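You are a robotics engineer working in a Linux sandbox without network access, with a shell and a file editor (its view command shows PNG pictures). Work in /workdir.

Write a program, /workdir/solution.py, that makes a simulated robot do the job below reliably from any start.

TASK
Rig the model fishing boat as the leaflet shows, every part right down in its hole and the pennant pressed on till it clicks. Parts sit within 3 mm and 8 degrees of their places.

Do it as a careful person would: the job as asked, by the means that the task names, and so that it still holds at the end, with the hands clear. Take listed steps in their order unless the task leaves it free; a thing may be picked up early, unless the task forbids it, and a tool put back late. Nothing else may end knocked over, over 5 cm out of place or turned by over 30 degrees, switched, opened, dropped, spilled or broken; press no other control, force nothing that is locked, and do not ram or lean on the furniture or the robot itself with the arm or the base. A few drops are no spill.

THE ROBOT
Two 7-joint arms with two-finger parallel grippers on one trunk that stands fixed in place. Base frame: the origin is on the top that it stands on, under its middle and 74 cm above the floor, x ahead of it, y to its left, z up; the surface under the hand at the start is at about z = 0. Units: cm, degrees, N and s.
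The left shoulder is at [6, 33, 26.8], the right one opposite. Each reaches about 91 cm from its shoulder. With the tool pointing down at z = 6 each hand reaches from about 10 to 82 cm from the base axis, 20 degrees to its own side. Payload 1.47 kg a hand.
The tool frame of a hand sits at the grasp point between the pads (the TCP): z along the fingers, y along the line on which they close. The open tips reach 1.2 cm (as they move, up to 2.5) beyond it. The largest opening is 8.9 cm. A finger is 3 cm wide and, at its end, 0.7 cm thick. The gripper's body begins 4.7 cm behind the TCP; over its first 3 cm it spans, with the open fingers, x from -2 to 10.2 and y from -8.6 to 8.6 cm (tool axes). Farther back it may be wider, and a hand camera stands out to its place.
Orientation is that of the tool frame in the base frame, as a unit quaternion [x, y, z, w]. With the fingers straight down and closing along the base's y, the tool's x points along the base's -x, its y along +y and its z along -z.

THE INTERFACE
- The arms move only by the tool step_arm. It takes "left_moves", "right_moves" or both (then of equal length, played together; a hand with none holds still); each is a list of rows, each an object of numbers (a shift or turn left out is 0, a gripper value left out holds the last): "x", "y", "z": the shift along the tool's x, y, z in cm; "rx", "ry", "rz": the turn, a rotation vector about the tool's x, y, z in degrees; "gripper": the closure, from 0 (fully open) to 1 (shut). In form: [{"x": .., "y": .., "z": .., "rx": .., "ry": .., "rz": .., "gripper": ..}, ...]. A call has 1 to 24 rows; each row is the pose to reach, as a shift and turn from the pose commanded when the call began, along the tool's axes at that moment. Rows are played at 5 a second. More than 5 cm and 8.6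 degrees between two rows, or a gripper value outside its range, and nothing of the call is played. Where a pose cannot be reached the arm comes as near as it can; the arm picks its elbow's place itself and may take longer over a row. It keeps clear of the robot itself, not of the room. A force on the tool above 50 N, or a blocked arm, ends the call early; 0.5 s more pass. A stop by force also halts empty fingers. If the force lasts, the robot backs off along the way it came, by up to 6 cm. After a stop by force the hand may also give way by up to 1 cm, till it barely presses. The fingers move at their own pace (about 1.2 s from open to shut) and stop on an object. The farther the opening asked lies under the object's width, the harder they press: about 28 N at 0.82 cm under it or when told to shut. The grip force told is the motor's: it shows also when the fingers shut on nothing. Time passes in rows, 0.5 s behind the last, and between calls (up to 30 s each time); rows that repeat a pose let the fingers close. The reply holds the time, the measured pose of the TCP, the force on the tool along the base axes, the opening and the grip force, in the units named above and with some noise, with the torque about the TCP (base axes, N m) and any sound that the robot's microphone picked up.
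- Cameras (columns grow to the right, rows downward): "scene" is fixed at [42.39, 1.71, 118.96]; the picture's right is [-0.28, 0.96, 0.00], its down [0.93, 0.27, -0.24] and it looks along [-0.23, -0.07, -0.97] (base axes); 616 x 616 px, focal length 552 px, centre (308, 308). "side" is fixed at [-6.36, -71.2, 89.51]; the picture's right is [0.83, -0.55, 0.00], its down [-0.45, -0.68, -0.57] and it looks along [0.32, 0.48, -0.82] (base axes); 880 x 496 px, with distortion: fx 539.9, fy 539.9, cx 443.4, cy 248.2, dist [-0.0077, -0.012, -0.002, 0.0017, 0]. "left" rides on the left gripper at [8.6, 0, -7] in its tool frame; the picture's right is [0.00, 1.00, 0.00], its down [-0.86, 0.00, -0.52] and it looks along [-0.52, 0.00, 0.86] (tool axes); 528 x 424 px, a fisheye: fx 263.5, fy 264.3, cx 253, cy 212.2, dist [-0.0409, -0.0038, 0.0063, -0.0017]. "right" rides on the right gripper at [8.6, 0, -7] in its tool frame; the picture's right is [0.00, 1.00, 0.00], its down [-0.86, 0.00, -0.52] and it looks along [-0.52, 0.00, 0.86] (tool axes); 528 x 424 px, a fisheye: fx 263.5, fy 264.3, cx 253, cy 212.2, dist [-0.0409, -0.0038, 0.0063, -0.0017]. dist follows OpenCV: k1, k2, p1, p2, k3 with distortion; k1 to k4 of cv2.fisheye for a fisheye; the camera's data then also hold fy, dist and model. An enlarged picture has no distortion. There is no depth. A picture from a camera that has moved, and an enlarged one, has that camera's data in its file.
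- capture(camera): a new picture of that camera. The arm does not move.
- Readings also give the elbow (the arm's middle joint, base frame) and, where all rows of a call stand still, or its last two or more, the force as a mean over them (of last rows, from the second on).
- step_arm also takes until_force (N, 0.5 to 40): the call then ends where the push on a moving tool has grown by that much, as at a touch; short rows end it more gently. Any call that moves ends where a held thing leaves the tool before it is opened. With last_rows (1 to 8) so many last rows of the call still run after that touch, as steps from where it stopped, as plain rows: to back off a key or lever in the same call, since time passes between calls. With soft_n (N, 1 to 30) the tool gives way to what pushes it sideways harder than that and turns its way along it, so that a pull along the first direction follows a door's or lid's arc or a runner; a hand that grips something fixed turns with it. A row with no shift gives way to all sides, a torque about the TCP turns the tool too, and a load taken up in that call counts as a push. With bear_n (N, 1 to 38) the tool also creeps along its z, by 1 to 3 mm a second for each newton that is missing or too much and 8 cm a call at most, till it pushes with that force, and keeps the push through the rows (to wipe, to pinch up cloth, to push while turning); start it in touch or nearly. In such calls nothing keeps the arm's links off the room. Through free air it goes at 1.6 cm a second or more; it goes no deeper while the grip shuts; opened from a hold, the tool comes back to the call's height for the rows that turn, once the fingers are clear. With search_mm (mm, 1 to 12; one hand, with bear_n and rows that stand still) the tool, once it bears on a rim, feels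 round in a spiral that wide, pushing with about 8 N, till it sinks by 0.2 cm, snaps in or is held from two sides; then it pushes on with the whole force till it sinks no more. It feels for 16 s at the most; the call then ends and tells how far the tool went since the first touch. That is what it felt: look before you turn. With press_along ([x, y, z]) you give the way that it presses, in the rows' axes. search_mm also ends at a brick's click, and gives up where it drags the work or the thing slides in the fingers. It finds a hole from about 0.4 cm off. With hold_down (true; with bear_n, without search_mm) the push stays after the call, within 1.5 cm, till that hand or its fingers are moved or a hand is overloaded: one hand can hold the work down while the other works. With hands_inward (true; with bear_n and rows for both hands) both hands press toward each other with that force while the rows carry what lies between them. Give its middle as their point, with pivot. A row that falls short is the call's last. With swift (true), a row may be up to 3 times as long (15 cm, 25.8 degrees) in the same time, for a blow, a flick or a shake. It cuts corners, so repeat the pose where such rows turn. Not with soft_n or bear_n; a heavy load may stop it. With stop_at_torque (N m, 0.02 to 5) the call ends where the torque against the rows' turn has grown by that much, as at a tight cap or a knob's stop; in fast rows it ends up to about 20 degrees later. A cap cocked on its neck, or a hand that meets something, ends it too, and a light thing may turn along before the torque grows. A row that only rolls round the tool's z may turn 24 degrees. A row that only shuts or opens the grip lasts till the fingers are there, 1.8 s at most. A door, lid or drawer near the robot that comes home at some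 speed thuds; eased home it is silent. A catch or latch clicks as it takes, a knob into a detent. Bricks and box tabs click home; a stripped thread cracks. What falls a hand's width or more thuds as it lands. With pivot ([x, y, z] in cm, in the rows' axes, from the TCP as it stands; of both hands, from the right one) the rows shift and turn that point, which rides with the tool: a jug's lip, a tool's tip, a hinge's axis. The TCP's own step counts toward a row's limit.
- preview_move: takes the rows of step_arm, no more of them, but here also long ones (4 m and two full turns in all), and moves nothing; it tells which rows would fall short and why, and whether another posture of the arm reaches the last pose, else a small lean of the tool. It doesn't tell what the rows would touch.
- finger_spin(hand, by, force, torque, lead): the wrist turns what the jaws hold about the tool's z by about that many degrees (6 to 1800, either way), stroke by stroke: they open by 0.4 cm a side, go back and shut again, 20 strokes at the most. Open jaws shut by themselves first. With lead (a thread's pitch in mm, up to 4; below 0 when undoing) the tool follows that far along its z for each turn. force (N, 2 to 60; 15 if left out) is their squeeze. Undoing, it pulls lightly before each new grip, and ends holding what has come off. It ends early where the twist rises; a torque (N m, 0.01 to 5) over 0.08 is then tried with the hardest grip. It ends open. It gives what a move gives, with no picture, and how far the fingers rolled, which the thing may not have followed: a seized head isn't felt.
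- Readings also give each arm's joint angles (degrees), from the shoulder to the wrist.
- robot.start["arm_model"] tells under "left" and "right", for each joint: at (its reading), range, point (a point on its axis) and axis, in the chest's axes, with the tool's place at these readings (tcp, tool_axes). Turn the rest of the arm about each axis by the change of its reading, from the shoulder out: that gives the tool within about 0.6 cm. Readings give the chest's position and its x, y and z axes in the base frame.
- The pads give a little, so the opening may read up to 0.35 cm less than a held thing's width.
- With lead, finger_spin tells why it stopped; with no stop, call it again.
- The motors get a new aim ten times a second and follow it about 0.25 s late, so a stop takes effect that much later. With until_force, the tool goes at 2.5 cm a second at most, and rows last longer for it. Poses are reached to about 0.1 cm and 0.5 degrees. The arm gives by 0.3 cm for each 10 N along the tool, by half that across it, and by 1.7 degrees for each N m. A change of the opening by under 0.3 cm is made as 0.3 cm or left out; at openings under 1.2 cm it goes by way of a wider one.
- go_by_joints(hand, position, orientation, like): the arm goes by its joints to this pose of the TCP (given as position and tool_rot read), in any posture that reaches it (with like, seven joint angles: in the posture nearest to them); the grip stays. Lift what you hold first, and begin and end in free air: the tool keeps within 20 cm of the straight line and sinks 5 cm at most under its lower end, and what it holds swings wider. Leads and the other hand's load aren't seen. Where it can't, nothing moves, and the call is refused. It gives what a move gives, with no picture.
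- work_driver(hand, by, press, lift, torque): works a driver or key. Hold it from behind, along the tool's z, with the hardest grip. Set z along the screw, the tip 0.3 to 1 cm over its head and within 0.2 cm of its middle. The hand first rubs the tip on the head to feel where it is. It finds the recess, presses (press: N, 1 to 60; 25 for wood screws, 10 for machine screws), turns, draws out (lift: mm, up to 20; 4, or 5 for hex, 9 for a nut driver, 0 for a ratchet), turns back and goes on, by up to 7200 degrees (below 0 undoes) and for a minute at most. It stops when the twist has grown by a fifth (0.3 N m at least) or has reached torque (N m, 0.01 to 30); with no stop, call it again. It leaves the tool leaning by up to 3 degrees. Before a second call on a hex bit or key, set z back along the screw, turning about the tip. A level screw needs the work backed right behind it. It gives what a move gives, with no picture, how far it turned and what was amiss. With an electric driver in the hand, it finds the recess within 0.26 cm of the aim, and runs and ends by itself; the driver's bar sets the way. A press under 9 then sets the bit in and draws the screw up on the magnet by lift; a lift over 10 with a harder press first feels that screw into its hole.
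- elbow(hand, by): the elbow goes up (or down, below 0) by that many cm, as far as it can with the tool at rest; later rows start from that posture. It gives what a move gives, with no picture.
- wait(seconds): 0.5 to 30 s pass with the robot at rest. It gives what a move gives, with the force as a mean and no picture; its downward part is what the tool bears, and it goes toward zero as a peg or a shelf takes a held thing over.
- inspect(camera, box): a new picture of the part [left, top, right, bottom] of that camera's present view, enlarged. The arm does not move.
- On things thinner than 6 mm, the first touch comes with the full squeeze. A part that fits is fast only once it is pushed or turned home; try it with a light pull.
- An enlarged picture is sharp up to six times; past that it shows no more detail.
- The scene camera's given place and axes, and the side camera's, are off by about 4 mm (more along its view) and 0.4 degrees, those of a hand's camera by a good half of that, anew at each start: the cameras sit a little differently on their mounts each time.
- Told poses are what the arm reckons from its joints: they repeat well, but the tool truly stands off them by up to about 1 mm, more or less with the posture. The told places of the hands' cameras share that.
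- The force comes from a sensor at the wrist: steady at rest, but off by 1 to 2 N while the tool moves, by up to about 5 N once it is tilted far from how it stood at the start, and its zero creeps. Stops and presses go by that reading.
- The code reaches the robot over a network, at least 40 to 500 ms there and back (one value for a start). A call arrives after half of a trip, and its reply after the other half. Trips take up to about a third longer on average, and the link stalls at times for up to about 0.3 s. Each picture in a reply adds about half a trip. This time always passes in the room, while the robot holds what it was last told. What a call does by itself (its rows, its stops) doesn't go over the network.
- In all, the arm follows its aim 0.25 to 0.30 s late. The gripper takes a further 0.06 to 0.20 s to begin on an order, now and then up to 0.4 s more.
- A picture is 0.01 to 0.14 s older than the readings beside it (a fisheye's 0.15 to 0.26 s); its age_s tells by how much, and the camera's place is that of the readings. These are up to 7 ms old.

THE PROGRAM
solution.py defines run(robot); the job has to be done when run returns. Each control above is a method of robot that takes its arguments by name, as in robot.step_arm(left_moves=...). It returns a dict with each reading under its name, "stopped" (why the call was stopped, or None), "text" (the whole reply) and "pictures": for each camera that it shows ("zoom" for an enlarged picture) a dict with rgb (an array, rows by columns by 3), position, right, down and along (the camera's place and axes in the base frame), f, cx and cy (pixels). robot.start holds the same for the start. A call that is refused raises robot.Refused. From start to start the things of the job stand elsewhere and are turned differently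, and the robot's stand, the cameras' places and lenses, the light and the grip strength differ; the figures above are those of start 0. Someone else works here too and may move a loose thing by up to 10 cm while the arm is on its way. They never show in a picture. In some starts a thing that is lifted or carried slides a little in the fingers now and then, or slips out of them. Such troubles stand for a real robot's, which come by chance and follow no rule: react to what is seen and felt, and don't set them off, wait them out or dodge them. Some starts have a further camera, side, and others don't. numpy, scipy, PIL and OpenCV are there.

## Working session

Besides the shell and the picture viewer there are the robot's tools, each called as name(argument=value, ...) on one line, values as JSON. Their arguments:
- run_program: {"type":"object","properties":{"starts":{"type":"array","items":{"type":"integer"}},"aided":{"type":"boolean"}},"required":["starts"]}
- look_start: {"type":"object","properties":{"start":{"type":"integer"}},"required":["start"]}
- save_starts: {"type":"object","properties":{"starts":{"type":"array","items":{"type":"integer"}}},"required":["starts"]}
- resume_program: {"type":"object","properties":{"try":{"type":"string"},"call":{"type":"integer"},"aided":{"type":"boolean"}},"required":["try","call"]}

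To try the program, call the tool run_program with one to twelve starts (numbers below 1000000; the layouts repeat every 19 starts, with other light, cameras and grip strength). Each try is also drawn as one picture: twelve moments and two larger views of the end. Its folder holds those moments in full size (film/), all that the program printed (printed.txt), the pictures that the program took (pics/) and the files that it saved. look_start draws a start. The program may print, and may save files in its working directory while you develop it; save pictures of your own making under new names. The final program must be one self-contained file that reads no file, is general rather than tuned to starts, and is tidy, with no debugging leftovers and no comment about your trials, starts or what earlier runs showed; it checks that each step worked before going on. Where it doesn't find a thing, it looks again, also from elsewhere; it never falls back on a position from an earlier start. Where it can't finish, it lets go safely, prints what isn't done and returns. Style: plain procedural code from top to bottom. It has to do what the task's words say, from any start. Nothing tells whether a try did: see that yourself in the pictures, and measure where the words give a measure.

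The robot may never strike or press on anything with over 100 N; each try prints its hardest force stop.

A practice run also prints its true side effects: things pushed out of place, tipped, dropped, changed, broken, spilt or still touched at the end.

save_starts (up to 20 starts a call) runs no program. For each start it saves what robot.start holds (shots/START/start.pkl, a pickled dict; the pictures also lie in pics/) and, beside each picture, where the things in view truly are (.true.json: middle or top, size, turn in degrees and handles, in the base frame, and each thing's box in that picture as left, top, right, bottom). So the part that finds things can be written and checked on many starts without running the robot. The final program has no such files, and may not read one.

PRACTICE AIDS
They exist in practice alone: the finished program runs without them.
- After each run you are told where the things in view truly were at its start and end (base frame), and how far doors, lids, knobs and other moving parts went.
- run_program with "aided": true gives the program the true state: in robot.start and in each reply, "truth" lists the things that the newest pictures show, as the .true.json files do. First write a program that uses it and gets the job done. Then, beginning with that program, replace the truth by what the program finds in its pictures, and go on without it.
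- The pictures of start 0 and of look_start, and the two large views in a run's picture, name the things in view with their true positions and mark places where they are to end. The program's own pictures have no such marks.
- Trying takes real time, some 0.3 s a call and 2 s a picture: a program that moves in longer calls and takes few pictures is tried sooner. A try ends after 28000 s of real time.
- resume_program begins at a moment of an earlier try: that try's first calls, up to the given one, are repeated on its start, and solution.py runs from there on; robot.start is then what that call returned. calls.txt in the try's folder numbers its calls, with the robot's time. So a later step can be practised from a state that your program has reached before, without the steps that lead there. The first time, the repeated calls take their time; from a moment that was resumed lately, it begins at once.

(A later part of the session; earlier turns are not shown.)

```bash
cd /workdir && cat src/c_arms.py src/d_motion.py
```

```text
# ---------------------------------------------------------------- the arms and the room they need

HANDS = ("left", "right")
OTHER = {"left": "right", "right": "left"}
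MIRROR = {"left": np.array([1.0, -1, 1]), "right": np.ones(3)}
WIDEST = 8.87
CAMERA = pose((8.6, 0, -7), turn(EY, -31.15) @ turn(EZ, 90))

# The right arm stretched upright, from its shoulder; the left one is its mirror image.
JOINTS = np.array([(0, 0, 0), (0, 0, 0), (0, 0, 0), (5.25, 0, 29.3),
                   (-2.5, 0, 63.55), (-2.5, 0, 63.55), (-10.1, 0, 88.23)])
LOWEST = np.array([-163, -104, -163, 40, -163, -83, -160])
HIGHEST = np.array([163, 106, 163, 174, 163, 166, 160])
PARKED = np.array([-150.0, -8, 80, 84, 0, 90, 0])
# Balls that cover the links: link, x, y, z, radius.
LINK_BALLS = np.array([
    (1, 0, 7, 0, 5.8), (1, 0, 8, 6, 5), (1, 0, 7, 11, 5.5), (1, 0, 1, 11, 5.5), (1, 0, 0, 17, 4.8),
    (2, 1, 0, 23, 4.8), (2, 5.25, 3, 29.3, 5.3), (2, 5.25, -2, 29.3, 5),
    (3, 5.25, -7, 29.3, 5.3), (3, 1, -8, 33, 4.5), (3, -2.5, -6.5, 37, 5), (3, -2.5, 0, 38, 5),
    (3, -2.5, 0, 43, 4.6), (4, -2.5, 0, 48, 4.6), (4, -2.5, -4, 53, 4), (4, -2.5, -6, 58, 3.8),
    (4, -2.5, -4.5, 63.5, 4.6), (5, -2.5, 1.5, 63.5, 4.8), (5, -9.5, 0, 59.5, 4.3),
    (5, -10.1, 0, 65, 4.3)])
UPPER_ARM, FOREARM, WRIST, HAND = slice(0, 5), slice(5, 15), slice(15, None), slice(21, None)
FOOT_BALLS = np.array([(0, 0, -25, 6.3), (0, 0, -19, 5), (0, 0, -13, 5), (0, 0, -7, 5), (0, 0, 0, 5.7)])
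POST_BALLS = np.array([(0, 0, 3, 5.5), (0, 0, 9, 5.5), (4, 0, 10, 3), (-7, 0, 10, 5), (-9.5, 1, 79, 8)]
                      + [(0.5 - 0.207 * z, 0, z, 3) for z in range(14, 76, 3)])

now = {}       # the robot, its newest reply, and what is known about each hand
places = {}    # the pose of each thing that has been found and is not in a hand


def tip_reach(width):
    """How far the finger tips stand beyond the TCP at that opening."""
    return np.sqrt(5.5 ** 2 - (width / 2 - 0.89) ** 2) - 2.9


def both_sides(balls):
    return np.vstack([balls, np.multiply(balls, (1, -1, 1, 1))])


def rough_hand(width):
    """A few large balls that cover the gripper, in the tool frame."""
    y, z = width / 2, tip_reach(width)
    body = [(0, 0, -18, 4.8), (0, 0, -12.5, 4.5), (9.2, 0, -8.4, 2.2), (6, 0, -10.8, 2.4)]
    side = [(0, y + 0.4, z - 1.4, 1.9), (0, y + 0.9, z - 4, 2), (0, 3.2 + 0.35 * width, z - 7, 2.5),
            (0, 2.2, -7.6, 3.3)]
    return np.vstack([body, both_sides(side)])


def fine_hand(width):
    """Many small balls that follow the fingers closely and the rest of the gripper with room to spare."""
    y, z = width / 2, tip_reach(width)
    side = [(x, y + 0.33, z - 0.33 - 0.7 * i, 0.33) for x in np.linspace(-1.27, 1.27, 5) for i in range(6)]
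    side += [(x, y + out, z - 0.12, 0.17) for x in (-1.48, 1.48) for out in (0.1, 0.58)]
    side += [(x, y + 0.8, z - 1.35 - 0.9 * i, 0.58) for x in (-0.3, 0.3) for i in range(4)]
    for x in (-0.9, 0.9):
        side += [(x, y + 1.2, z - 4.7, 1.15), (x, y + 2.7, z - 6.1, 1.6)]
        side += [(x, across, -6.1, 2.25) for across in (0.7, 2.2, 3.7)]
    side += [(0, 3.8 + 0.35 * width, z - 7.2, 2.3), (0, 2.2, -9, 3.6)]
    body = [(0, 0, -18, 5.4), (0, 0, -15, 5), (0, 0, -12, 4.9),
            (9.3, 0, -8.3, 2.5), (7.3, 0, -10, 2.4), (5.2, 0, -11.3, 2.4)]
    return np.vstack([body, both_sides(side)])


def hinge(degrees, joint):
    """Rotation matrices for angles of a joint; the even joints turn about z, the odd ones about y."""
    c, s = np.cos(np.radians(degrees)), np.sin(np.radians(degrees))
    i, j, k = (2, 0, 1) if joint % 2 else (0, 1, 2)
    axes = np.zeros((len(c), 3, 3))
    axes[:, i, i], axes[:, j, j], axes[:, j, i], axes[:, i, j], axes[:, k, k] = c, c, s, -s, 1
    return axes


def link_frames(hand, postures):
    """Axes (mirrored for the left arm) and joint points of all links in each posture."""
    postures = np.atleast_2d(postures)
    axes, points = np.empty((len(postures), 7, 3, 3)), np.empty((len(postures), 7, 3))
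    frame, point = np.diag(MIRROR[hand]), now[hand]["shoulder"]
    for joint in range(7):
        point = point + frame @ (JOINTS[joint] - JOINTS[max(joint - 1, 0)])
        frame = frame @ hinge(postures[:, joint], joint)
        axes[:, joint], points[:, joint] = frame, point
    return axes, points


def tool_at(hand, posture):
    axes, points = link_frames(hand, posture)
    return pose(points[0, 6], axes[0, 6] * MIRROR[hand] * (-1, -1, 1))


def postures_for(hand, T):
    """A spread of the postures within the joints' range that put the tool at T."""
    roll = np.tile(np.arange(-160.0, 161, 5), 2)
    flange = MIRROR[hand][:, None] * T[:3, :3] * MIRROR[hand] * (-1, -1, 1)
    last = flange @ hinge(-roll, 6)
    wrist = MIRROR[hand] * (T[:3, 3] - now[hand]["shoulder"]) - last @ (JOINTS[6] - JOINTS[5])
    upper, fore = JOINTS[3], JOINTS[4] - JOINTS[3]
    bend = ((wrist ** 2).sum(1) - upper @ upper - fore @ fore) / (2 * np.sqrt((upper @ upper) * (fore @ fore)))
    elbow = np.degrees(np.arccos(bend.clip(-1, 1)) + np.arccos(unit(upper) @ unit(fore)))
    before = -fore - upper @ hinge(elbow, 3)
    after = -np.einsum("nji,nj->ni", last, wrist)
    sine = -after[:, 1] / before[:, 0]
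    swing = np.arcsin(sine.clip(-1, 1))
    swing[len(roll) // 2:] = np.pi - swing[len(roll) // 2:]
    nod = np.arctan2(before[:, 0] * np.cos(swing), before[:, 2]) - np.arctan2(after[:, 0], after[:, 2])
    outer = np.column_stack([elbow, np.degrees(swing), np.degrees(nod), roll])
    ball = last @ (hinge(outer[:, 0], 3) @ hinge(outer[:, 1], 4) @ hinge(outer[:, 2], 5)).transpose(0, 2, 1)
    inner = np.degrees([np.arctan2(ball[:, 1, 2], ball[:, 0, 2]), np.arccos(ball[:, 2, 2].clip(-1, 1)),
                        np.arctan2(ball[:, 2, 1], -ball[:, 2, 0])]).T
    found = np.hstack([inner, outer])[(abs(bend) < 1) & (abs(sine) < 1)]
    found = np.vstack([found, found * (1, -1, 1, 1, 1, 1, 1) + (180, 0, 180, 0, 0, 0, 0)])
    found = (found + 180) % 360 - 180
    return found[in_range(found)]


def in_range(postures):
    return ((postures >= LOWEST) & (postures <= HIGHEST)).all(-1)


def strain(postures):
    """How awkward postures are: twisted, or near the end of a joint's range."""
    share = (2 * postures - LOWEST - HIGHEST) / (HIGHEST - LOWEST)
    return 0.6 * (share ** 10).sum(-1) + share ** 2 @ (0.5, 0.1, 0.9, 0, 0.9, 0.1, 0.1)


def follow(hand, posture, poses):
    """The postures through which the arm follows the poses with the least motion, or None."""
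    way = []
    for T in poses:
        for _ in range(8):
            axes, points = (value[0] for value in link_frames(hand, posture))
            tool = axes[6] * MIRROR[hand] * (-1, -1, 1)
            error = np.r_[(T[:3, 3] - points[6]) / 30, cv2.Rodrigues(T[:3, :3] @ tool.T)[0].ravel()]
            if error @ error < 1e-5:
                break
            spins = np.array([axes[j, :, 1] if j % 2 else axes[j, :, 2] for j in range(7)]) * MIRROR[hand][1]
            rates = np.vstack([np.cross(spins, points[6] - points).T / 30, spins.T])
            posture = posture + np.degrees(rates.T @ np.linalg.solve(rates @ rates.T + 1e-4 * np.eye(6), error))
        if error @ error >= 1e-5 or not in_range(posture):
            return None
        way.append(posture)
    return np.array(way)


def arm_balls(hand, postures, tool_balls):
    """Centres (posture, ball, xyz) and radii of the balls of the links and of the tool."""
    axes, points = link_frames(hand, postures)
    link = np.r_[LINK_BALLS[:, 0].astype(int), np.full(len(tool_balls), 6)]
    local = np.vstack([LINK_BALLS[:, 1:4] - JOINTS[link[:len(LINK_BALLS)]],
                       tool_balls[:, :3] * MIRROR[hand] * (-1, -1, 1)])
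    centres = np.einsum("nbij,bj->nbi", axes[:, link], local) + points[:, link]
    return centres, np.r_[LINK_BALLS[:, 4], tool_balls[:, 3]]


def ball_gaps(centres, radii, other_centres, other_radii):
    """For each posture, the least gap between two sets of balls."""
    squares = ((centres ** 2).sum(-1)[..., None] + (other_centres ** 2).sum(-1)[..., None, :]
               - 2 * centres @ np.swapaxes(other_centres, -1, -2))
    return (np.sqrt(abs(squares)) - radii[:, None] - other_radii).min((-1, -2))


def robot_gaps(hand, centres, radii, other_arm):
    """For each posture, the least gap to the post, to the other arm and within the arm itself."""
    feet = {side: FOOT_BALLS + np.r_[now[side]["shoulder"], 0] for side in HANDS}
    fixed = np.vstack([POST_BALLS, feet[OTHER[hand]], other_arm])
    return np.min([ball_gaps(centres, radii, fixed[:, :3], fixed[:, 3]),
                   ball_gaps(centres[:, WRIST], radii[WRIST], feet[hand][:, :3], feet[hand][:, 3]),
                   ball_gaps(centres[:, WRIST], radii[WRIST], centres[:, UPPER_ARM], radii[UPPER_ARM]),
                   ball_gaps(centres[:, HAND], radii[HAND], centres[:, FOREARM], radii[FOREARM])], axis=0)


def room_gaps(room, centres, radii, enough=5.0):
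    """For each set of balls, the least gap (up to enough) to the things and the table."""
    gaps = centres[..., 2] - radii - room["floor"]
    for group in (radii < 1, radii >= 1):
        if group.any():
            far = room["tree"].query(centres[..., group, :], distance_upper_bound=radii[group].max() + enough)[0]
            gaps[..., group] = np.minimum(gaps[..., group], far - radii[group])
    return np.minimum(gaps.min(-1), enough)


def free_gaps(hand, postures, tool_balls, room, other_arm, enough=5.0):
    """For each posture, the least gap of the whole arm to anything."""
    centres, radii = arm_balls(hand, postures, tool_balls)
    moving = slice(FOREARM.start, None)
    return np.minimum(room_gaps(room, centres[:, moving], radii[moving], enough),
                      robot_gaps(hand, centres, radii, other_arm))


def find_way(hand, first, last, tool_balls, room, other_arm, direct):
    """Postures from first to last between which the joints may turn evenly, or None."""
    chance = now["chance"]
    ends = free_gaps(hand, [first, last], tool_balls, room, other_arm) - 0.3
    for count, margin in ((0, 3), (150, 3), (400, 2), (800, 1.2)):
        share, raised = chance.random((2, count, 1))
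        nodes = first + (last - first) * (1.4 * share - 0.2).clip(0, 1)
        nodes[:, [1, 3]] += ((-25, 75) - nodes[:, [1, 3]]) * raised ** 2
        nodes += chance.normal(size=(count, 7)) * chance.random((count, 1)) * (10 + count / 15)
        nodes = np.vstack([first, last, nodes[in_range(nodes)]])
        keep = free_gaps(hand, nodes, tool_balls, room, other_arm) > margin + 1
        keep[:2] = True
        nodes = nodes[keep][:200]
        lengths = np.linalg.norm((nodes[:, None] - nodes) * (1, 1.5, 1, 1.2, 0.6, 0.6, 0.25), axis=2) + 10
        lengths[:2, :2] *= direct
        for _ in range(1 + count):
            before = dijkstra(lengths, indices=1, return_predecessors=True)[1]
            if before[0] < 0:
                break
            route = [0]
            while route[-1] != 1:
                route.append(before[route[-1]])
            for a, b in zip(route, route[1:]):
                steps = np.linspace(nodes[a], nodes[b], int(abs(nodes[a] - nodes[b]).max() / 2) + 2)
                eased = [gap + 0.1 * abs(steps - end).max(1) for gap, end in zip(ends, (first, last))]
                needed = np.minimum(np.min(eased, axis=0), margin)
                if (free_gaps(hand, steps, tool_balls, room, other_arm, margin) < needed).any():
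                    lengths[a, b] = lengths[b, a] = 0
                    break
            else:
                return nodes[route]
    return None


# ---------------------------------------------------------------- moving

TALLEST = 27.0    # the arms stay above this height until they have seen what stands on the table


class Trouble(Exception):
    """A step did not work."""


def note_readings(reply):
    for hand in HANDS:
        axes = Rotation.from_quat(reply[hand + "_tool_rot"]).as_matrix()
        now[hand].update(tool=pose(reply[hand + "_position"], axes),
                         posture=np.array(reply[hand + "_joint angles"]),
                         width=float(np.clip(reply[hand + "_grip_width"], 0, WIDEST)),
                         force=np.array(reply[hand + "_wrist_force"]))
    now["heard"] += str(reply.get("heard", ""))
    hand = holder()
    if hand and ("left the tool" in (reply["stopped"] or "") or now[hand]["width"] < 0.4 * now[hand]["bite"] - 0.1):
        raise Trouble(f"the {lose(hand)} has slipped out")
    return reply


def holder():
    return next((hand for hand in HANDS if now[hand]["holds"]), None)


def held_pose(hand):
    return now[hand]["tool"] @ now[hand]["hold"]


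def lose(hand):
    """Note that the hand no longer has its part, and where that was; gives its name."""
    arm = now[hand]
    name = arm["holds"]
    now["lost"][name] = held_pose(hand)
    arm.update(holds=None, hold=None)
    return name


def begin(robot):
    places.clear()
    now.clear()
    now.update(robot=robot, chance=np.random.default_rng(0), setbacks=0, floor=TALLEST, seated=[], lost={}, heard="")
    for hand in HANDS:
        shoulder = np.add(robot.start["chest position"], robot.start["arm_model"][hand]["point"][0])
        now[hand] = dict(shoulder=shoulder, camera=CAMERA, holds=None, hold=None)
    note_readings(robot.start)


def step(hand, rows, **options):
    return note_readings(now["robot"].step_arm(**{hand + "_moves": rows}, **options))


def play(hand, poses, **options):
    """Move the tool through the poses, one in each row."""
    ways = inverse(now[hand]["tool"]) @ np.array(poses)
    rows = np.hstack([ways[:, :3, 3], turn_vector(ways[:, :3, :3])]).tolist()
    return step(hand, [dict(zip(("x", "y", "z", "rx", "ry", "rz"), row)) for row in rows], **options)


def move(hand, goal, stride=2.5, **options):
    """Move the tool straight to the goal, by at most a stride in each row."""
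    way = inverse(now[hand]["tool"]) @ goal
    count = int(np.clip(np.ceil(max(np.linalg.norm(way[:3, 3]) / stride, turn_angle(way) / 6)), 1, 24))
    change = np.r_[way[:3, 3], np.radians(turn_vector(way[:3, :3]))]
    return play(hand, [now[hand]["tool"] @ twist(change * (i + 1) / count) for i in range(count)], **options)


def set_opening(hand, width):
    return step(hand, [{"gripper": float(np.clip(1 - width / WIDEST, 0, 1))}] * 2)


def room_without(*names):
    """What the arms must keep off: the table and all things but those named."""
    crusts = [apply(T, SHAPES[kind(name)]["crust"]) for name, T in places.items() if name not in names]
    return dict(tree=cKDTree(np.vstack(crusts + [POST_BALLS[:1, :3]]), balanced_tree=False), floor=now["floor"])


def load_balls(name, hold):
    """Balls that cover a part at that pose in the hand."""
    centres = thin(SHAPES[kind(name)]["crust"], 1.6)
    return np.column_stack([apply(hold, centres), np.full(len(centres), 0.8)])


def tool_balls(hand):
    arm = now[hand]
    balls = rough_hand(arm["width"])
    return np.vstack([balls, load_balls(arm["holds"], arm["hold"])]) if arm["holds"] else balls


def standing_arm(hand, posture=None):
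    """The balls of an arm that stands still, where it is or in the posture given."""
    centres, radii = arm_balls(hand, now[hand]["posture"] if posture is None else posture, tool_balls(hand))
    return np.column_stack([centres[0], radii])


def check_arrival(hand, reply):
    if reply["stopped"]:
        raise Trouble(f"the {hand} arm was stopped: {reply['stopped']}")


def swing(hand, first, last):
    """Turn the joints evenly, in pieces that keep the tool near a straight line."""
    middle = first + (last - first) * now["chance"].uniform(0.4, 0.6)
    a, b, c = (tool_at(hand, posture) for posture in (first, middle, last))
    if np.linalg.norm(b[:3, 3] - (a[:3, 3] + c[:3, 3]) / 2) > 12 or b[2, 3] < min(a[2, 3], c[2, 3]) - 2.5:
        swing(hand, first, middle)
        swing(hand, middle, last)
        return
    check_arrival(hand, note_readings(now["robot"].go_by_joints(
        hand=hand, position=c[:3, 3].tolist(), orientation=Rotation.from_matrix(c[:3, :3]).as_quat().tolist(),
        like=last.tolist())))


def trace(hand, posture, room, other_arm):
    """Lead the tool some way toward where that posture has it, if the arm can follow it freely."""
    arm, poses = now[hand], [now[hand]["tool"]]
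    for between in np.linspace(arm["posture"], posture, 200):
        if not is_near(tool_at(hand, between), poses[-1], 3, 5):
            poses.append(tool_at(hand, between))
    poses = [*poses, tool_at(hand, posture)][:25]
    postures = follow(hand, arm["posture"], poses)
    if postures is not None:
        gaps = free_gaps(hand, postures, tool_balls(hand), room, other_arm)
        if gaps.min() > min(1, gaps[0] - 0.3):
            check_arrival(hand, play(hand, poses[1:]))


def travel(hand, posture):
    """Take the arm to that posture by a free way; where the robot refuses one, in rows or by another."""
    arm, room, other_arm = now[hand], room_without(), standing_arm(OTHER[hand])
    for refusals in range(10):
        there = is_near(arm["tool"], tool_at(hand, posture), 0.7, 1)
        if there and abs(arm["posture"] - posture).max() < 1 + 8 * refusals:
            return
        way = find_way(hand, arm["posture"], posture, tool_balls(hand), room, other_arm, refusals % 3 < 2)
        if way is None:
            break
        try:
            for first, last in zip(way, way[1:]):
                swing(hand, first, last)
            return
        except now["robot"].Refused:
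            trace(hand, last, room, other_arm)
    raise Trouble(f"the {hand} arm finds no way")


def is_parked(hand):
    return abs(now[hand]["posture"] - PARKED).max() < 10


def park(hand):
    if not is_parked(hand):
        travel(hand, PARKED)


def go(hand, posture):
    """Clear the other arm away and take this one to the posture."""
    park(OTHER[hand])
    travel(hand, posture)
```

```bash
cd /workdir && cat src/g_planning.py
```

```text
# ---------------------------------------------------------------- choosing grips

# How far the tips pass the grip point, and how far that point lies off the middle of the pads.
BITES = np.array([(depth, aside) for depth in (1.7, 1.1, 0.75, 0.45, 0.25) for aside in (0, -0.5, 0.5, -1, 1)])
BITE_COSTS = 0.35 / BITES[:, 0] + 0.5 * BITES[:, 1] ** 2 - 0.2
RELEASE = 0.9    # how much wider than the part the fingers open to let go


def hand_gaps(room, poses, balls, enough):
    """For each pose of the tool, the least gap between these balls of it and the room."""
    centres = balls[:, :3] @ poses[:, :3, :3].transpose(0, 2, 1) + poses[:, None, :3, 3]
    return room_gaps(room, centres, balls[:, 3], enough)


@functools.cache
def room_of(name):
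    """The part alone, as something to keep off."""
    return dict(tree=cKDTree(SHAPES[kind(name)]["crust"]), floor=-np.inf)


def grip_families(name):
    """Each way (cost, point, axes, width) to turn the tool for a grip, in the part's frame."""
    for point, headings, width, cost in GRIPS[kind(name)]:
        for angle in headings:
            for lean in range(-165, 181, 15):
                yield cost, point, turn(EZ, angle - 90) @ turn(EY, 180 + lean), width


def bite_poses(point, axes, width):
    return np.array([pose(point + axes @ (aside, 0, depth - tip_reach(width)), axes) for depth, aside in BITES])


def lean_cost(axes, steepest):
    """How unwelcome it is to lean the tool so; the camera may look down at most that far from upright."""
    lean = np.degrees(np.arccos(np.clip(-axes[2, 2], -1, 1)))
    slant = np.degrees(np.arccos(np.clip(axes[2] @ (0.6, 0, -0.8), -1, 1)))
    return np.inf if lean > 95 or slant > steepest else (lean / 65) ** 2 + 0.5 * (slant / steepest) ** 2


def leg(T, direction, gaps_at, wanted):
    """Tool poses from T in that direction, until gaps_at tells of the gap wanted or of the best there is."""
    poses = np.array([shifted(T, direction * distance) for distance in np.arange(1.5, 26, 1.5)])
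    gaps = gaps_at(poses)
    return poses[:max(3, 1 + np.argmax(gaps >= min(wanted, gaps.max())))]


def station(hand, name, T, hold, opening, room):
    """How the arm stands with the part at T, backs off empty and rises loaded; None if it cannot."""
    tool = T @ inverse(hold)
    rough, other_arm = rough_hand(opening), standing_arm(OTHER[hand], PARKED)

    def arm_costs(postures):
        centres, radii = arm_balls(hand, postures, rough)
        links = slice(FOREARM.start, len(LINK_BALLS))
        gaps = np.minimum(room_gaps(room, centres[:, links], radii[links]), robot_gaps(hand, centres, radii, other_arm))
        return np.where(gaps > 1.2, strain(postures) + 0.1 * (4.5 - gaps).clip(0) ** 2, np.inf)

    postures = postures_for(hand, tool)
    costs = arm_costs(postures) if len(postures) else np.array([np.inf])
    if np.isinf(costs.min()):
        return None
    back = leg(tool, -tool[:3, 2], lambda poses: np.minimum(
        hand_gaps(room, poses, rough, 2.5), hand_gaps(room_of(name), inverse(T) @ poses, rough, 2.5)), 2.5)
    up = leg(tool, EZ, lambda poses: hand_gaps(room, poses, np.vstack([rough, load_balls(name, hold)]), 4), 4)
    if hand_gaps(room, np.vstack([back, up]), fine_hand(opening), 0.3).min() < 0.1:
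        return None
    for choice in np.argsort(costs)[:min(8, np.isfinite(costs).sum())]:
        ways = follow(hand, postures[choice], back), follow(hand, postures[choice], up)
        if ways[0] is not None and ways[1] is not None:
            cost = max(costs[choice], arm_costs(np.vstack(ways)).max())
            if np.isfinite(cost):
                return dict(cost=cost, part=T, hold=hold, back=ways[0][-1], up=ways[1][-1])
    return None


def plan_carry(name, start, goals, tolls=0.0, patience=25):
    """The best hand, grip and postures that take the part from the start to one of the goals, or None."""
    room = room_without(name)
    families = list(grip_families(name))
    ends = [start, *goals]
    leans = np.array([[lean_cost(T[:3, :3] @ axes, 55 if end else 72) for end, T in enumerate(ends)]
                      for _, _, axes, _ in families])
    floors = np.array([family[0] for family in families])[:, None] + leans[:, :1] + leans[:, 1:] + tolls
    floors += 0.5 * min(now["setbacks"] // 2, 4) * now["chance"].uniform(-1, 1, (len(families), 1))

    @functools.cache
    def bite_costs(family, end, slack):
        _, point, axes, width = families[family]
        poses = bite_poses(point, axes, width)
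        if end is None:
            gaps = [hand_gaps(room_of(name), poses, fine_hand(width + extra), 0.1) for extra in (0, slack)]
            return np.where(np.min(gaps, axis=0) > -0.08, BITE_COSTS + 0.6 / slack - 0.3, np.inf)
        gaps = hand_gaps(room, ends[end] @ poses, fine_hand(width + slack), 0.35)
        return np.where(gaps > 0.08, 20 * (0.35 - gaps) ** 2, np.inf)

    @functools.cache
    def stand(hand, family, bite, end, slack):
        _, point, axes, width = families[family]
        return station(hand, name, ends[end], inverse(bite_poses(point, axes, width)[bite]), width + slack, room)

    best = dict(cost=np.inf)
    for family, goal in zip(*np.unravel_index(np.argsort(floors, axis=None), floors.shape)):
        if floors[family, goal] + 0.5 >= best["cost"] or patience <= 0:
            break
        slacks = (1.8, 0.9)
        costs = np.array([bite_costs(family, None, slack) + bite_costs(family, 0, slack) for slack in slacks])
        if np.isfinite(costs.min()):
            costs += floors[family, goal] + bite_costs(family, goal + 1, RELEASE)
        if costs.min() + 0.3 >= best["cost"]:
            continue
        wide, bite = np.unravel_index(costs.argmin(), costs.shape)
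        patience -= np.isfinite(best["cost"])
        for hand in HANDS:
            pick = stand(hand, family, bite, 0, slacks[wide])
            put = pick and stand(hand, family, bite, goal + 1, RELEASE)
            if put and costs.min() + pick["cost"] + put["cost"] < best["cost"]:
                best = dict(cost=costs.min() + pick["cost"] + put["cost"], hand=hand, pick=pick, put=put,
                            width=families[family][3], slack=slacks[wide])
    return best if np.isfinite(best["cost"]) else None


def resting_places(name, rests):
    """Poses of the part in these ways of resting, turned every way, on the freest spots of the table."""
    crusts = np.vstack([apply(T, SHAPES[kind(other)]["crust"]) for other, T in places.items() if other != name])
    spots = np.mgrid[22:56:2, -50:60:2].reshape(2, -1).T
    merits = cKDTree(crusts[:, :2]).query(spots)[0].clip(0, 12) - 0.04 * np.linalg.norm(spots - (38, 0), axis=1)
    poses = []
    for _ in range(2):
        best = spots[merits.argmax()]
        merits[np.linalg.norm(spots - best, axis=1) < 15] = -np.inf
        for rest in rests:
            repeats = len(same_turns(name, 45)) if abs(rest[2, 2]) > 0.99 and kind(name) not in ROUND else 1
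            poses += [pose(np.r_[best, 0], turn(EZ, yaw)) @ rest for yaw in range(0, 360 // repeats, 45 // repeats)
                      if rest[2, 2] > -0.5]
    return poses


def plan_way(name):
    """The carry to the part's seat or, where that is awkward, to a better place on the table."""
    seats = seats_of(name)
    plan = plan_carry(name, places[name], seats)
    if plan and plan["cost"] < 5:
        return plan
    stops, tolls = resting_places(name, rest_poses(name)), [0] * len(seats)
    for T in stops:
        onward = plan_carry(name, T, seats, patience=2)
        tolls.append(1 + onward["cost"] if onward else 15 - 3 * T[2, 2])
    plan = plan_carry(name, places[name], seats + stops, np.array(tolls), 60)
    if not plan:
        now["lost"][name] = places[name]
        raise Trouble(f"no grip reaches the {name}")
    return plan


def best_station(hand, goals):
    """The best way to bring the part, as it is held now, to one of the goals, or None."""
    arm, room = now[hand], room_without()
    opening = arm["width"] + RELEASE
    tools = np.array(goals) @ inverse(arm["hold"])
    best, least = None, np.inf
    for T, tool, gap in zip(goals, tools, hand_gaps(room, tools, fine_hand(opening), 0.3)):
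        lean = lean_cost(tool[:3, :3], 75)
        put = gap > 0.05 and lean < least and station(hand, arm["holds"], T, arm["hold"], opening, room)
        if put and lean + put["cost"] < least:
            best, least = put, lean + put["cost"]
    return best


def plan_anew(hand, to_seat):
    """Where to take a part that has slid: into its seat, far enough in to drop home, or onto the table."""
    name, axes = now[hand]["holds"], held_pose(hand)[:3, :3]
    corners = corners_of(name, pose(axes=axes))
    as_held = pose(-np.r_[corners.mean(0)[:2], corners[:, 2].min()], axes)
    seats = seats_of(name) if to_seat else []
    for goals in (seats, [shifted(T, 0.4 * EZ) for T in seats],
                  resting_places(name, rest_poses(name)), resting_places(name, [as_held, shifted(as_held, EZ)])):
        put = goals and best_station(hand, goals)
        if put:
            return put
    raise Trouble(f"the {name} cannot be put anywhere as it is held")


def plan_press(name):
    """The hand and its postures for pressing on top of a part with shut fingers."""
    room, top = room_without(name), SHAPES[name]["corners"][:, 2].max()
    choices = []
    for lean in (0, -15, 15):
        for hand in HANDS:
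            for yaw in range(0, 360, 30):
                tips = pose(top * EZ, turn(EZ, yaw) @ turn(EY, 180 + lean))
                put = station(hand, name, places[name], inverse(tips @ pose(-tip_reach(0) * EZ)), 0, room)
                if put:
                    choices.append((put["cost"] + abs(put["back"] - now[hand]["posture"]).mean() / 30, hand, put))
        if choices:
            return min(choices, key=lambda choice: choice[0])[1:]
    raise Trouble(f"no hand reaches the top of the {name}")
```

```bash
cd /workdir && cat src/h_job.py
```

```text
# ---------------------------------------------------------------- measuring


def is_long(name):
    return bool(SHAPES[kind(name)]["radius"] > 6)


def measure(name, guess, pictures, point, play, *wider_plays):
    """Match a standing thing anew, trusting the last picture most; its play is about the point, in base axes."""
    views = [view_of(picture, name) for picture in pictures]
    T, support = widening_fit(views, guess, pose(point), play, wider_plays)
    if support < SURE:
        now["lost"][name] = guess
        raise Trouble(f"the {name} is not where it should be")
    note_place(name, refine(views[-1:], T, pose(point), (0.06, 0.06, 0.01, 0.001, 0.001, 0.002))[0])


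def measure_seat(name, pictures):
    """Match anew the hull or, for the part that goes on top of it, the mast."""
    if SEATS[name][0] == "mainsail":
        foot = seats_of("mainsail")[0][:3, 3]
        measure("mainsail", pose(foot, places["mainsail"][:3, :3]), pictures, foot, (0.2, 0.2, 0.1, 0.02, 0.02, 0.04))
    else:
        T = places["hull"]
        level = pose(T[:3, 3] * (1, 1, 0), turn(EZ, np.degrees(np.arctan2(T[1, 0], T[0, 0])))) @ rest_poses("hull")[0]
        measure("hull", level, pictures, seats_of(name)[0][:3, 3], (0.3, 0.3, 0.12, 0.001, 0.001, 0.02))


def portraits(hand):
    """A picture of the held part and, if it is long, one of its foot."""
    name, T = now[hand]["holds"], held_pose(hand)
    return [snap(hand, corners_of(name, T), 6)] + [snap(hand, T[:3, 3], 8) for _ in range(is_long(name))]


def bring_helper(hand, name, T):
    """Bring the other hand's camera to where it shows much of the part at T, and not as this hand's does."""
    body, target = SHAPES[kind(name)], middle_of(name, T)
    ways = lathe([(0.92, 0.4), (0.75, 0.66)], sides=12)
    ways = ways[ways @ unit((now[hand]["tool"] @ CAMERA - T)[:3, 3]) < 0.65]
    eyes = target + (27 + body["radius"]) * ways
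    dots, normals = apply(T, body["dots"][:300]), body["dot_normals"][:300] @ T[:3, :3].T
    things = {**places, **gripper_poses(hand)}
    shown = np.array([(normals @ way).clip(0) @ (first_hits(dict(camera=pose(eye)), things, dots)[0] > 0.99)
                      for eye, way in zip(eyes, ways)])
    for share in (0.7, 0.35):
        if is_parked(OTHER[hand]):
            attempt(look_from, eyes[shown >= share * shown.max()], target, [OTHER[hand]], False)


def side_pictures(hand, name, T):
    """The part at T as the other hand sees it, if that stands by, squared with where it shows the boat."""
    if is_parked(OTHER[hand]):
        return []
    mark, point = "mainsail" if name == "pennant" else "hull", seats_of(name)[0][:3, 3]
    picture = snap(OTHER[hand], np.vstack([corners_of(name, T), point + box(12, 12, (-3, 0))]))
    seen, support = fit([view_of(picture, mark)], places[mark], pose(point), (0.25, 0.25, 0.25, 0.003, 0.003, 0.003))
    picture["camera"] = places[mark] @ inverse(seen) @ picture["camera"]
    return [picture] if support > SURE else []


def measure_hold(hand, put):
    """See how the part lies in the fingers; it must not have slid from the hold that the plan counts on."""
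    arm = now[hand]
    name = arm["holds"]
    views = [view_of(picture, name) for picture in portraits(hand) + side_pictures(hand, name, held_pose(hand))]
    pads = arm["tool"] @ pose((0, 0, tip_reach(arm["width"]) - 1))
    slides = np.outer((0.7, 1, 1, 2, 3, 1), (0.4, 0.04, 0.4, 0.015, 0.15, 0.06))
    T, support = widening_fit(views, arm["tool"] @ put["hold"], pads, (0.2, 0.06, 0.2, 0.01, 0.02, 0.03), slides)
    arm["sure"] = support > SURE
    arm["hold"] = inverse(arm["tool"]) @ T
    if not arm["sure"] or not is_near(inverse(arm["hold"]), inverse(put["hold"]), 0.4, 4):
        raise Trouble(f"the {name} has slid in the fingers")


def check_seated(hand, name):
    """Draw back from a part that should now sit in its place, and see how it does."""
    seat = nearest_seat(name, places[name])
    around = np.vstack([corners_of(name, seat), seat[:3, 3] + box(10, 10, 0)])
    pictures = [snap(hand, around)]
    back_off(hand)
    pictures.append(snap(hand, around))
    measure_seat(name, pictures)
    seat = nearest_seat(name, seat)
    pictures += side_pictures(hand, name, seat)
    measure(name, seat, pictures, seat[:3, 3], (0.05, 0.05, 0.05, 0.03, 0.03, 0.06), (0.2, 0.2, 0.8, 0.06, 0.06, 0.1))


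# ---------------------------------------------------------------- taking and fitting parts

# Where a part is tried in turn, toward the camera and across that way, from where its seat is seen.
NUDGES = 0.14 * np.array([(0, 0), (0, 0), (1, 0), (-1, 0), (0, 1), (0, -1), (2, 0), (-2, 0),
                          (1, 1), (-1, -1), (1, -1), (-1, 1), (3, 0), (-3, 0)])


def glide(hand, goal, force=6):
    """Move straight to the goal through what should be free air."""
    if move(hand, goal, 0.5, until_force=force)["stopped"] and not is_near(now[hand]["tool"], goal, 0.3, 2):
        raise Trouble(f"the {hand} hand has met something")


def back_off(hand):
    """Draw the hand out into free air: upward with a load, else along its fingers."""
    arm, room, balls = now[hand], room_without(), tool_balls(hand)
    direction, wanted = (EZ, 4) if arm["holds"] else (-arm["tool"][:3, 2], 2.5)
    if hand_gaps(room, arm["tool"][None], balls, 3)[0] < 2:
        glide(hand, leg(arm["tool"], direction, lambda poses: hand_gaps(room, poses, balls, wanted), wanted)[-1], 20)


def take(name, plan):
    """Look at the part on the way in, grip it and lift it clear."""
    hand, expected, grip = plan["hand"], plan["pick"]["part"], inverse(plan["pick"]["hold"])
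    arm = now[hand]
    rise, lean = (0.08, 0.004) if abs(expected[2, :3]).max() > 0.9999 else (0.2, 0.06)
    if in_slot(name) and SLOTS[name][0] == "sail_rack":
        rise, lean = 0.08, 0.03
    set_opening(hand, plan["width"] + plan["slack"])
    go(hand, plan["pick"]["back"])
    pictures = []
    for _ in range(2):
        pictures.append(snap(hand, corners_of(name), 6))
        measure(name, expected, pictures, expected[:3, 3], (0.4, 0.4, rise, lean, lean, 0.1))
        if not is_near(places[name], expected, 1, 10):
            now["lost"][name] = places[name]
            raise Trouble(f"the {name} has moved")
        if not is_near(arm["tool"], places[name] @ grip, 0.15, 1.5):
            glide(hand, places[name] @ grip)
    set_opening(hand, 0)
    if abs(arm["width"] - plan["width"]) > 0.4:
        set_opening(hand, max(arm["width"], plan["width"]) + RELEASE)
        now["lost"][name] = places[name]
        raise Trouble(f"the fingers have not got the {name}")
    arm.update(holds=name, hold=inverse(arm["tool"]) @ places.pop(name), bite=arm["width"], sure=True)
    now["heard"] = ""
    back_off(hand)


def let_go(hand):
    arm = now[hand]
    places[arm["holds"]] = held_pose(hand)
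    arm.update(holds=None, hold=None)
    set_opening(hand, arm["width"] + RELEASE)


def set_down(hand, put):
    """Lower the held part onto the table until it touches, and leave it there."""
    arm = now[hand]
    name = arm["holds"]
    go(hand, put["up"])
    if arm["sure"]:
        measure_hold(hand, put)
        glide(hand, shifted(put["part"], EZ) @ inverse(arm["hold"]))
    move(hand, shifted(put["part"], -1.4 * EZ) @ inverse(arm["hold"]), 0.1, until_force=3)
    let_go(hand)
    now["lost"][name] = places[name]
    back_off(hand)


def hover(hand, goal):
    """Bring the held part exactly to the goal; the arm ignores tiny steps, so each correction bobs."""
    glide(hand, goal @ inverse(now[hand]["hold"]))
    for bob in (0.15, 0):
        miss = goal[:3, 3] - held_pose(hand)[:3, 3]
        if np.hypot(*miss[:2]) > 0.06:
            glide(hand, shifted(now[hand]["tool"], miss + bob * EZ))


def push(hand, seat, force):
    """Push the held part along the seat's axis till it meets that force; gives its height over the seat."""
    depth = (inverse(seat) @ held_pose(hand))[2, 3] + 0.3 + 0.04 * force
    move(hand, shifted(now[hand]["tool"], -depth * seat[:3, 2]), 0.1, until_force=force)
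    return (inverse(seat) @ held_pose(hand))[2, 3]


def insert(hand, put):
    """Line the held part up with its seat by sight, push it right down and let it go."""
    arm = now[hand]
    name = arm["holds"]
    stroke = STROKES[kind(name)]

    def seat(height=0.0):
        return nearest_seat(name, put["part"]) @ pose(height * EZ)

    deep_enough = put["part"][2, 3] - seat()[2, 3] + 0.35
    go(hand, put["up"])
    measure_hold(hand, put)
    far = snap(hand, seat()[:3, 3], 18)
    measure_seat(name, [far])
    if not is_near(seat(), put["part"], 1.2, 6):
        raise Trouble("the boat has moved")
    above = seat(held_pose(hand)[2, 3] - seat()[2, 3]) @ inverse(arm["hold"])
    if not is_near(arm["tool"], above, 0.25, 1.5):
        glide(hand, above)
    for tries, (toward, across) in enumerate(NUDGES):
        glide(hand, seat(stroke + 1.5) @ inverse(arm["hold"]))
        if tries == (0 if is_long(name) else 1):
            bring_helper(hand, name, held_pose(hand))
        near = snap(hand, seat()[:3, 3], 14)
        measure_seat(name, [snap(hand, seat()[:3, 3], 28) if tries else far, near])
        measure_hold(hand, put)
        way = unit((near["camera"] - seat())[:3, 3] * (1, 1, 0))
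        hover(hand, shifted(seat(stroke + 0.25), toward * way + across * np.cross(EZ, way)))
        height = push(hand, seat(), 4)
        if 0.2 < height < stroke - 0.35:
            height = push(hand, seat(), 10)
        if height < deep_enough:
            measure_hold(hand, put)
            let_go(hand)
            check_seated(hand, name)
            return
    arm["sure"] = False
    raise Trouble(f"the {name} does not find its seat")


def press_home(name):
    """Press on the part with the tips of the shut fingers, harder and harder, until it clicks."""
    hand, put = plan_press(name)
    set_opening(hand, 0)
    go(hand, put["back"])
    point = put["part"][:3, 3]
    measure(name, put["part"], [snap(hand, corners_of(name), 6)], point, (0.3, 0.3, 0.03, 0.004, 0.004, 0.03))
    touch = places[name] @ inverse(put["hold"])
    glide(hand, shifted(touch, 0.8 * EZ))
    move(hand, shifted(touch, -0.6 * EZ), 0.1, until_force=3)
    for _ in range(30):
        if has_clicked() or now[hand]["force"][2] > 41 or now[hand]["tool"][2, 3] < touch[2, 3] - 0.9:
            break
        move(hand, shifted(now[hand]["tool"], -0.18 * EZ), 0.1)
    move(hand, shifted(now[hand]["tool"], 3 * EZ), 0.3)
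    check_seated(hand, name)


def has_clicked():
    return "snap" in now["heard"] or "click" in now["heard"]


def deliver(hand, put):
    seat = nearest_seat(now[hand]["holds"], put["part"])
    if is_near(put["part"], seat, 1.5, 10):
        insert(hand, put)
    else:
        set_down(hand, put)


def install(name):
    """Bring one part to its seat, going on from wherever a trouble leaves it."""
    troubles = []
    while now["lost"] or not is_home(name) or name == "pennant" and not has_clicked():
        now["setbacks"] = sum(map(bool, troubles))
        if len(troubles) > 24 or len(troubles) > 4 and len(set(troubles[-5:])) == 1:
            raise Trouble(f"the {name} would not go in")
        troubles.append(attempt(next_step, name))
    now["seated"].append(name)


def next_step(name):
    for hand in HANDS:
        back_off(hand)
    for thing in list(now["lost"]):
        locate(thing)
        del now["lost"][thing]
    if holder():
        deliver(holder(), plan_anew(holder(), now[holder()]["sure"]))
    elif not is_home(name):
        plan = plan_way(name)
        take(name, plan)
        deliver(plan["hand"], plan["put"])
    elif name == "pennant" and not has_clicked():
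        press_home(name)


def attempt(action, *arguments):
    """Do the action; tells what went wrong, if anything did."""
    try:
        action(*arguments)
    except (Trouble, now["robot"].Refused) as trouble:
        print(f"Trouble: {trouble}.")
        return str(trouble)
    return None


def withdraw(hand):
    """Put down what the hand still holds and take it clear of the work."""
    back_off(hand)
    if now[hand]["holds"]:
        set_down(hand, plan_anew(hand, False))
    park(hand)


def rig():
    for hand in HANDS:
        tool = now[hand]["tool"]
        move(hand, shifted(tool, max(0, 40 - tool[2, 3]) * EZ), 4)
    take_stock()
    for name in SEATS:
        if name in FITTINGS:
            now["lost"][name] = places[name]
        install(name)


def run(robot):
    begin(robot)
    attempt(rig)
    for hand in HANDS * 3:
        attempt(withdraw, hand)
    missing = [name for name in SEATS if name not in now["seated"]]
    print(f"Not done: {', '.join(missing)}." if missing else "The boat is rigged.")
```

```bash
cd /workdir && cat src/f_finding.py
```

```text
# ---------------------------------------------------------------- finding things

SURE = 0.55    # the share of a thing's outline that must lie on edges for it to count as seen
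OVERVIEWS = (32.0, 22.0, 42.0)    # how far ahead the cameras stand for each look over the whole table


def middle_of(name, T=None):
    return apply(places[name] if T is None else T, SHAPES[kind(name)]["middle"])


def corners_of(name, T=None):
    return apply(places[name] if T is None else T, SHAPES[kind(name)]["corners"])


def slot_of(name):
    rack, slot = SLOTS[name]
    return places[rack] @ slot


def seats_of(name, every=30):
    on, seat = SEATS[name]
    return [places[on] @ seat @ T for T in same_turns(name, every)]


def nearest_seat(name, T):
    return min(seats_of(name, 1), key=lambda seat: turn_angle(inverse(seat) @ T))


def in_slot(name):
    return name in places and is_near(places[name], slot_of(name), 1.5, 12)


def is_home(name):
    return name in places and is_near(places[name], nearest_seat(name, places[name]), 0.3, 7)


def note_place(name, T):
    """Note a thing's new pose, and that of the parts that stand on it."""
    riders = now["seated"] if name == "hull" else [part for part in SLOTS if SLOTS[part][0] == name and in_slot(part)]
    for part in riders:
        places[part] = T @ inverse(places[name]) @ places[part]
    places[name] = T


def look_from(eyes, target, hands=HANDS, alone=True):
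    """Bring a hand's camera to the handiest of these points, facing the target; gives that hand."""
    room, choices = room_without(), []
    for hand in hands:
        postures = []
        for eye in eyes:
            along = unit(np.subtract(target, eye))
            across = unit(np.cross(along, EX))
            for roll in range(0, 360, 30):
                axes = np.column_stack([np.cross(across, along), across, along]) @ turn(EZ, roll) @ turn(EY, 16)
                postures.append(postures_for(hand, pose(eye - axes @ CAMERA[:3, 3], axes)))
        postures = np.vstack(postures)
        costs = strain(postures) + abs(postures - now[hand]["posture"]).mean(1) / 200
        best = np.argsort(costs)[:300]
        if len(best):
            other_arm = standing_arm(OTHER[hand], PARKED) if alone else standing_arm(OTHER[hand]) + (0, 0, 0, 4)
            gaps = free_gaps(hand, postures[best], tool_balls(hand), room, other_arm)
            choices += [(costs[i], hand, postures[i]) for i in best[gaps > 3.5][:1]]
    if not choices:
        raise Trouble("no camera can be brought there")
    _, hand, posture = min(choices, key=lambda choice: choice[0])
    if alone:
        park(OTHER[hand])
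    travel(hand, posture)
    return hand


def calibrate(hand):
    """Find how the hand's camera truly sits from where it shows the fingers."""
    views = []
    for width, sides in ((2.0, (0,)), (WIDEST, (-5, 5))):
        set_opening(hand, width)
        for side in sides:
            picture = snap(hand, apply(now[hand]["tool"], (0.3, side, tip_reach(width) - 1.8)), 4.4)
            solids = [(colour, apply(inverse(picture["tool"]) @ T, points))
                      for name, T in gripper_poses(hand).items() for colour, points in SHAPES[kind(name)]["solids"]]
            views.append(dict(picture, camera=CAMERA, body=shape(*solids), screens={}))
    play = (0.25, 0.25, 0.5, 0.004, 0.004, 0.004)
    results = [refine(views, np.eye(4), CAMERA, play, np.r_[0, 0, depth, 0, 0, 0], (60, 40, 25, 15, 8, 5, 3))
               for depth in (-1.5, 0, 1.5)]
    T, support = max(results, key=lambda result: result[1])
    if support > SURE:
        now[hand]["camera"] = inverse(T) @ CAMERA


def overview(ahead):
    """Pictures from above along the whole work area."""
    pictures = []
    for hand, sides in (("right", (-15, -45)), ("left", (45, 15, 75))):
        for side in sides:
            look_from([np.array([ahead, side, 55.0])], (32, side, 0), [hand])
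            if now[hand]["camera"] is CAMERA and not now[hand]["holds"]:
                calibrate(hand)
            pictures.append(snap(hand, (32, side, 0), 57))
    return pictures


def find_leaflet(pictures):
    """Find the large white board that stands somewhere behind the hull; tells whether it is there."""
    views = [view_of(picture, "leaflet") for picture in pictures]
    matches = []
    for x, y, yaw in np.mgrid[42:54:11, -16:18:11, -20:25:4].reshape(3, -1).T:
        T = pose((x, places["hull"][1, 3] + y, 0), turn(EZ, yaw))
        scores = sum(rate(view, T, T + GRID, 0.6) for view in views)
        matches.append((scores.max(), T + GRID[scores.argmax()]))
    results = [refine(views, T, T, (1, 1, 0.01, 0.001, 0.001, 0.05), reaches=(12, 10, 8, 6, 4, 3))
               for _, T in best_first(matches)[:5]]
    T, support = max(results, key=lambda result: result[1])
    if support > 0.75:
        places["leaflet"] = T
    return support > 0.75


def on_table(point):
    return 0 < point[0] < 62


def in_work_area(point):
    """Whether a loose part may lie there: this side of the bottles and not behind the leaflet."""
    if "leaflet" in places:
        behind, aside, _ = apply(inverse(places["leaflet"]), point)
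        if behind > 1 and abs(aside) < 21:
            return False
    return -5 < point[0] < 75 and (places["clutter"][1, 3] - 8 if "clutter" in places else -80) < point[1] < 100


def match_at(name, pictures, T):
    """How well the thing suits the best of the pictures at about that pose."""
    poses = np.array([shifted(T, shift) for shift in np.mgrid[-0.3:0.31:0.3, -0.3:0.31:0.3, 0:1].reshape(3, -1).T])
    return max((rate(view_of(picture, name), T, poses, 0.15).max() for picture in pictures
                if in_frame(picture, project(picture, middle_of(name, T)))), default=0)


def find_top(name, pictures):
    """Find the hull or a rack, near where it stood if that is known; tells whether it is there."""
    old = places.get(name)
    matches = search(name, pictures, on_table, 12)
    if old is not None:
        matches = [(score + 0.25, T) for score, T in matches if is_near(T, old, 14, 181)]
    if not matches or matches[0][0] < 1:
        return False
    T = matches[0][1]
    twins = [T, T @ pose(axes=turn(EZ, 180))]
    if old is not None:
        T = min(twins, key=lambda twin: turn_angle(inverse(old) @ twin))
    elif name == "sail_rack":
        T = max(twins, key=lambda twin: sum(match_at(part, pictures, twin @ slot)
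                                            for part, (rack, slot) in SLOTS.items() if rack == name))
    note_place(name, T)
    return True


def take_stock():
    """Note where everything on the table stands."""
    places.update({"post": pose(), **{"foot " + hand: pose(now[hand]["shoulder"] * (1, 1, 0)) for hand in HANDS}})
    for ahead in OVERVIEWS:
        pictures = overview(ahead)
        if all(name in places or find_top(name, pictures) for name in TOPS) and find_leaflet(pictures):
            break
    else:
        raise Trouble("the hull, a rack or the leaflet is nowhere to be seen")
    places.update({name: slot_of(name) for name in SLOTS if name not in FITTINGS})
    bottles = [T for score, T in search("bottle", pictures, on_table, 14) if score > 0.72]
    places.update({f"bottle {number}": T for number, T in enumerate(bottles)})
    if bottles:
        places["clutter"] = pose(np.median(bottles, axis=0)[:3, 3])
    for name in FITTINGS:
        matches = [(match_at(name, pictures, slot_of(name)), slot_of(name))]
        places[name] = max(matches + search(name, pictures, in_work_area, 4), key=lambda match: match[0])[1]
    now["floor"] = 0.0


def open_views(name, target, distance):
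    """Points at that distance from which a thing at the target is in plain sight, slantwise from above."""
    others = {other: T for other, T in places.items() if other != name}
    eyes = target + distance * lathe([(0.4, 0.92)], sides=8)
    marks = target + box(3, 3, (0, 1))
    hidden = np.array([np.mean(first_hits(dict(camera=pose(eye)), others, marks)[0] < 0.98) for eye in eyes])
    return eyes[hidden <= np.sort(hidden)[2]]


def closer_match(hand, name, T, resting):
    """The match (score, pose) of a part in a close-up: at rest about T, or else more or less in a hole at T."""
    middle = middle_of(name, T)
    view = view_of(snap(hand, middle, 2.6 * SHAPES[kind(name)]["radius"] + 1), name)
    if resting:
        level = min((0, *(places[top][2, 3] for top in TOPS)), key=lambda z: abs(z - corners_of(name, T)[:, 2].min()))
        score, T = max(best_rests(view, name, project(view, middle), level), key=lambda match: match[0])
        askew = fit([view], T, pose(middle_of(name, T)), (0.2, 0.2, 0.2, 0.12, 0.12, 0.05))[0]
    else:
        askew = fit([view], shifted(T, STROKES[kind(name)] * EZ), T, (0.2, 0.2, 0.2, 0.06, 0.06, 0.05))[0]
        T = fit([view], T, T, (0.15, 0.15, 0.03, 0.02, 0.02, 0.05))[0]
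        score = rate(view, T, T[None], 0.05)[0] + 0.15
    askew_score = -np.inf if is_near(askew, T, 0.6, 5) else rate(view, askew, askew[None], 0.05)[0] - 0.08
    return max((score, T), (askew_score, askew), key=lambda match: match[0])


def confirm(name, target):
    """Look closely for a part about the target; tells whether it is there."""
    radius = SHAPES[kind(name)]["radius"]
    hand = look_from(open_views(name, target, 30 + radius), target)
    picture = snap(hand, target, 26 + 2 * radius)
    matches = [closer_match(hand, name, T, True) for score, T in search(name, [picture], in_work_area, 3) if score > 0.5]
    matches += [closer_match(hand, name, T, False) for T in (slot_of(name), seats_of(name)[0])
                if np.hypot(*(middle_of(name, T) - target)[:2]) < 5]
    score, T = max(matches, key=lambda match: match[0], default=(0, None))
    if score > 0.85:
        places[name] = T
    return score > 0.85


def locate(name):
    """Find a thing anew: first where it was seen last, then all over the table."""
    loose = name in SEATS and name not in now["seated"]
    if loose:
        places.pop(name, None)
        below = np.array([middle_of(name, now["lost"][name]) * (1, 1, 0)])
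        share = first_hits(dict(camera=pose(below[0] + 10 * EZ)), {top: places[top] for top in TOPS}, below)[0][0]
        if confirm(name, below[0] + (12 - 10 * min(share, 1)) * EZ):
            return
    for ahead in OVERVIEWS:
        pictures = overview(ahead)
        found = [find_top(top, pictures) for top in TOPS]
        if not loose and found[0]:
            return
        if loose:
            matches = [(match_at(name, pictures, T), T) for T in (slot_of(name), seats_of(name)[0])]
            matches += search(name, pictures, in_work_area, 8)
            if any(confirm(name, middle_of(name, T)) for _, T in best_first(matches)[:3]):
                return
    raise Trouble(f"the {name} is nowhere to be seen")
```

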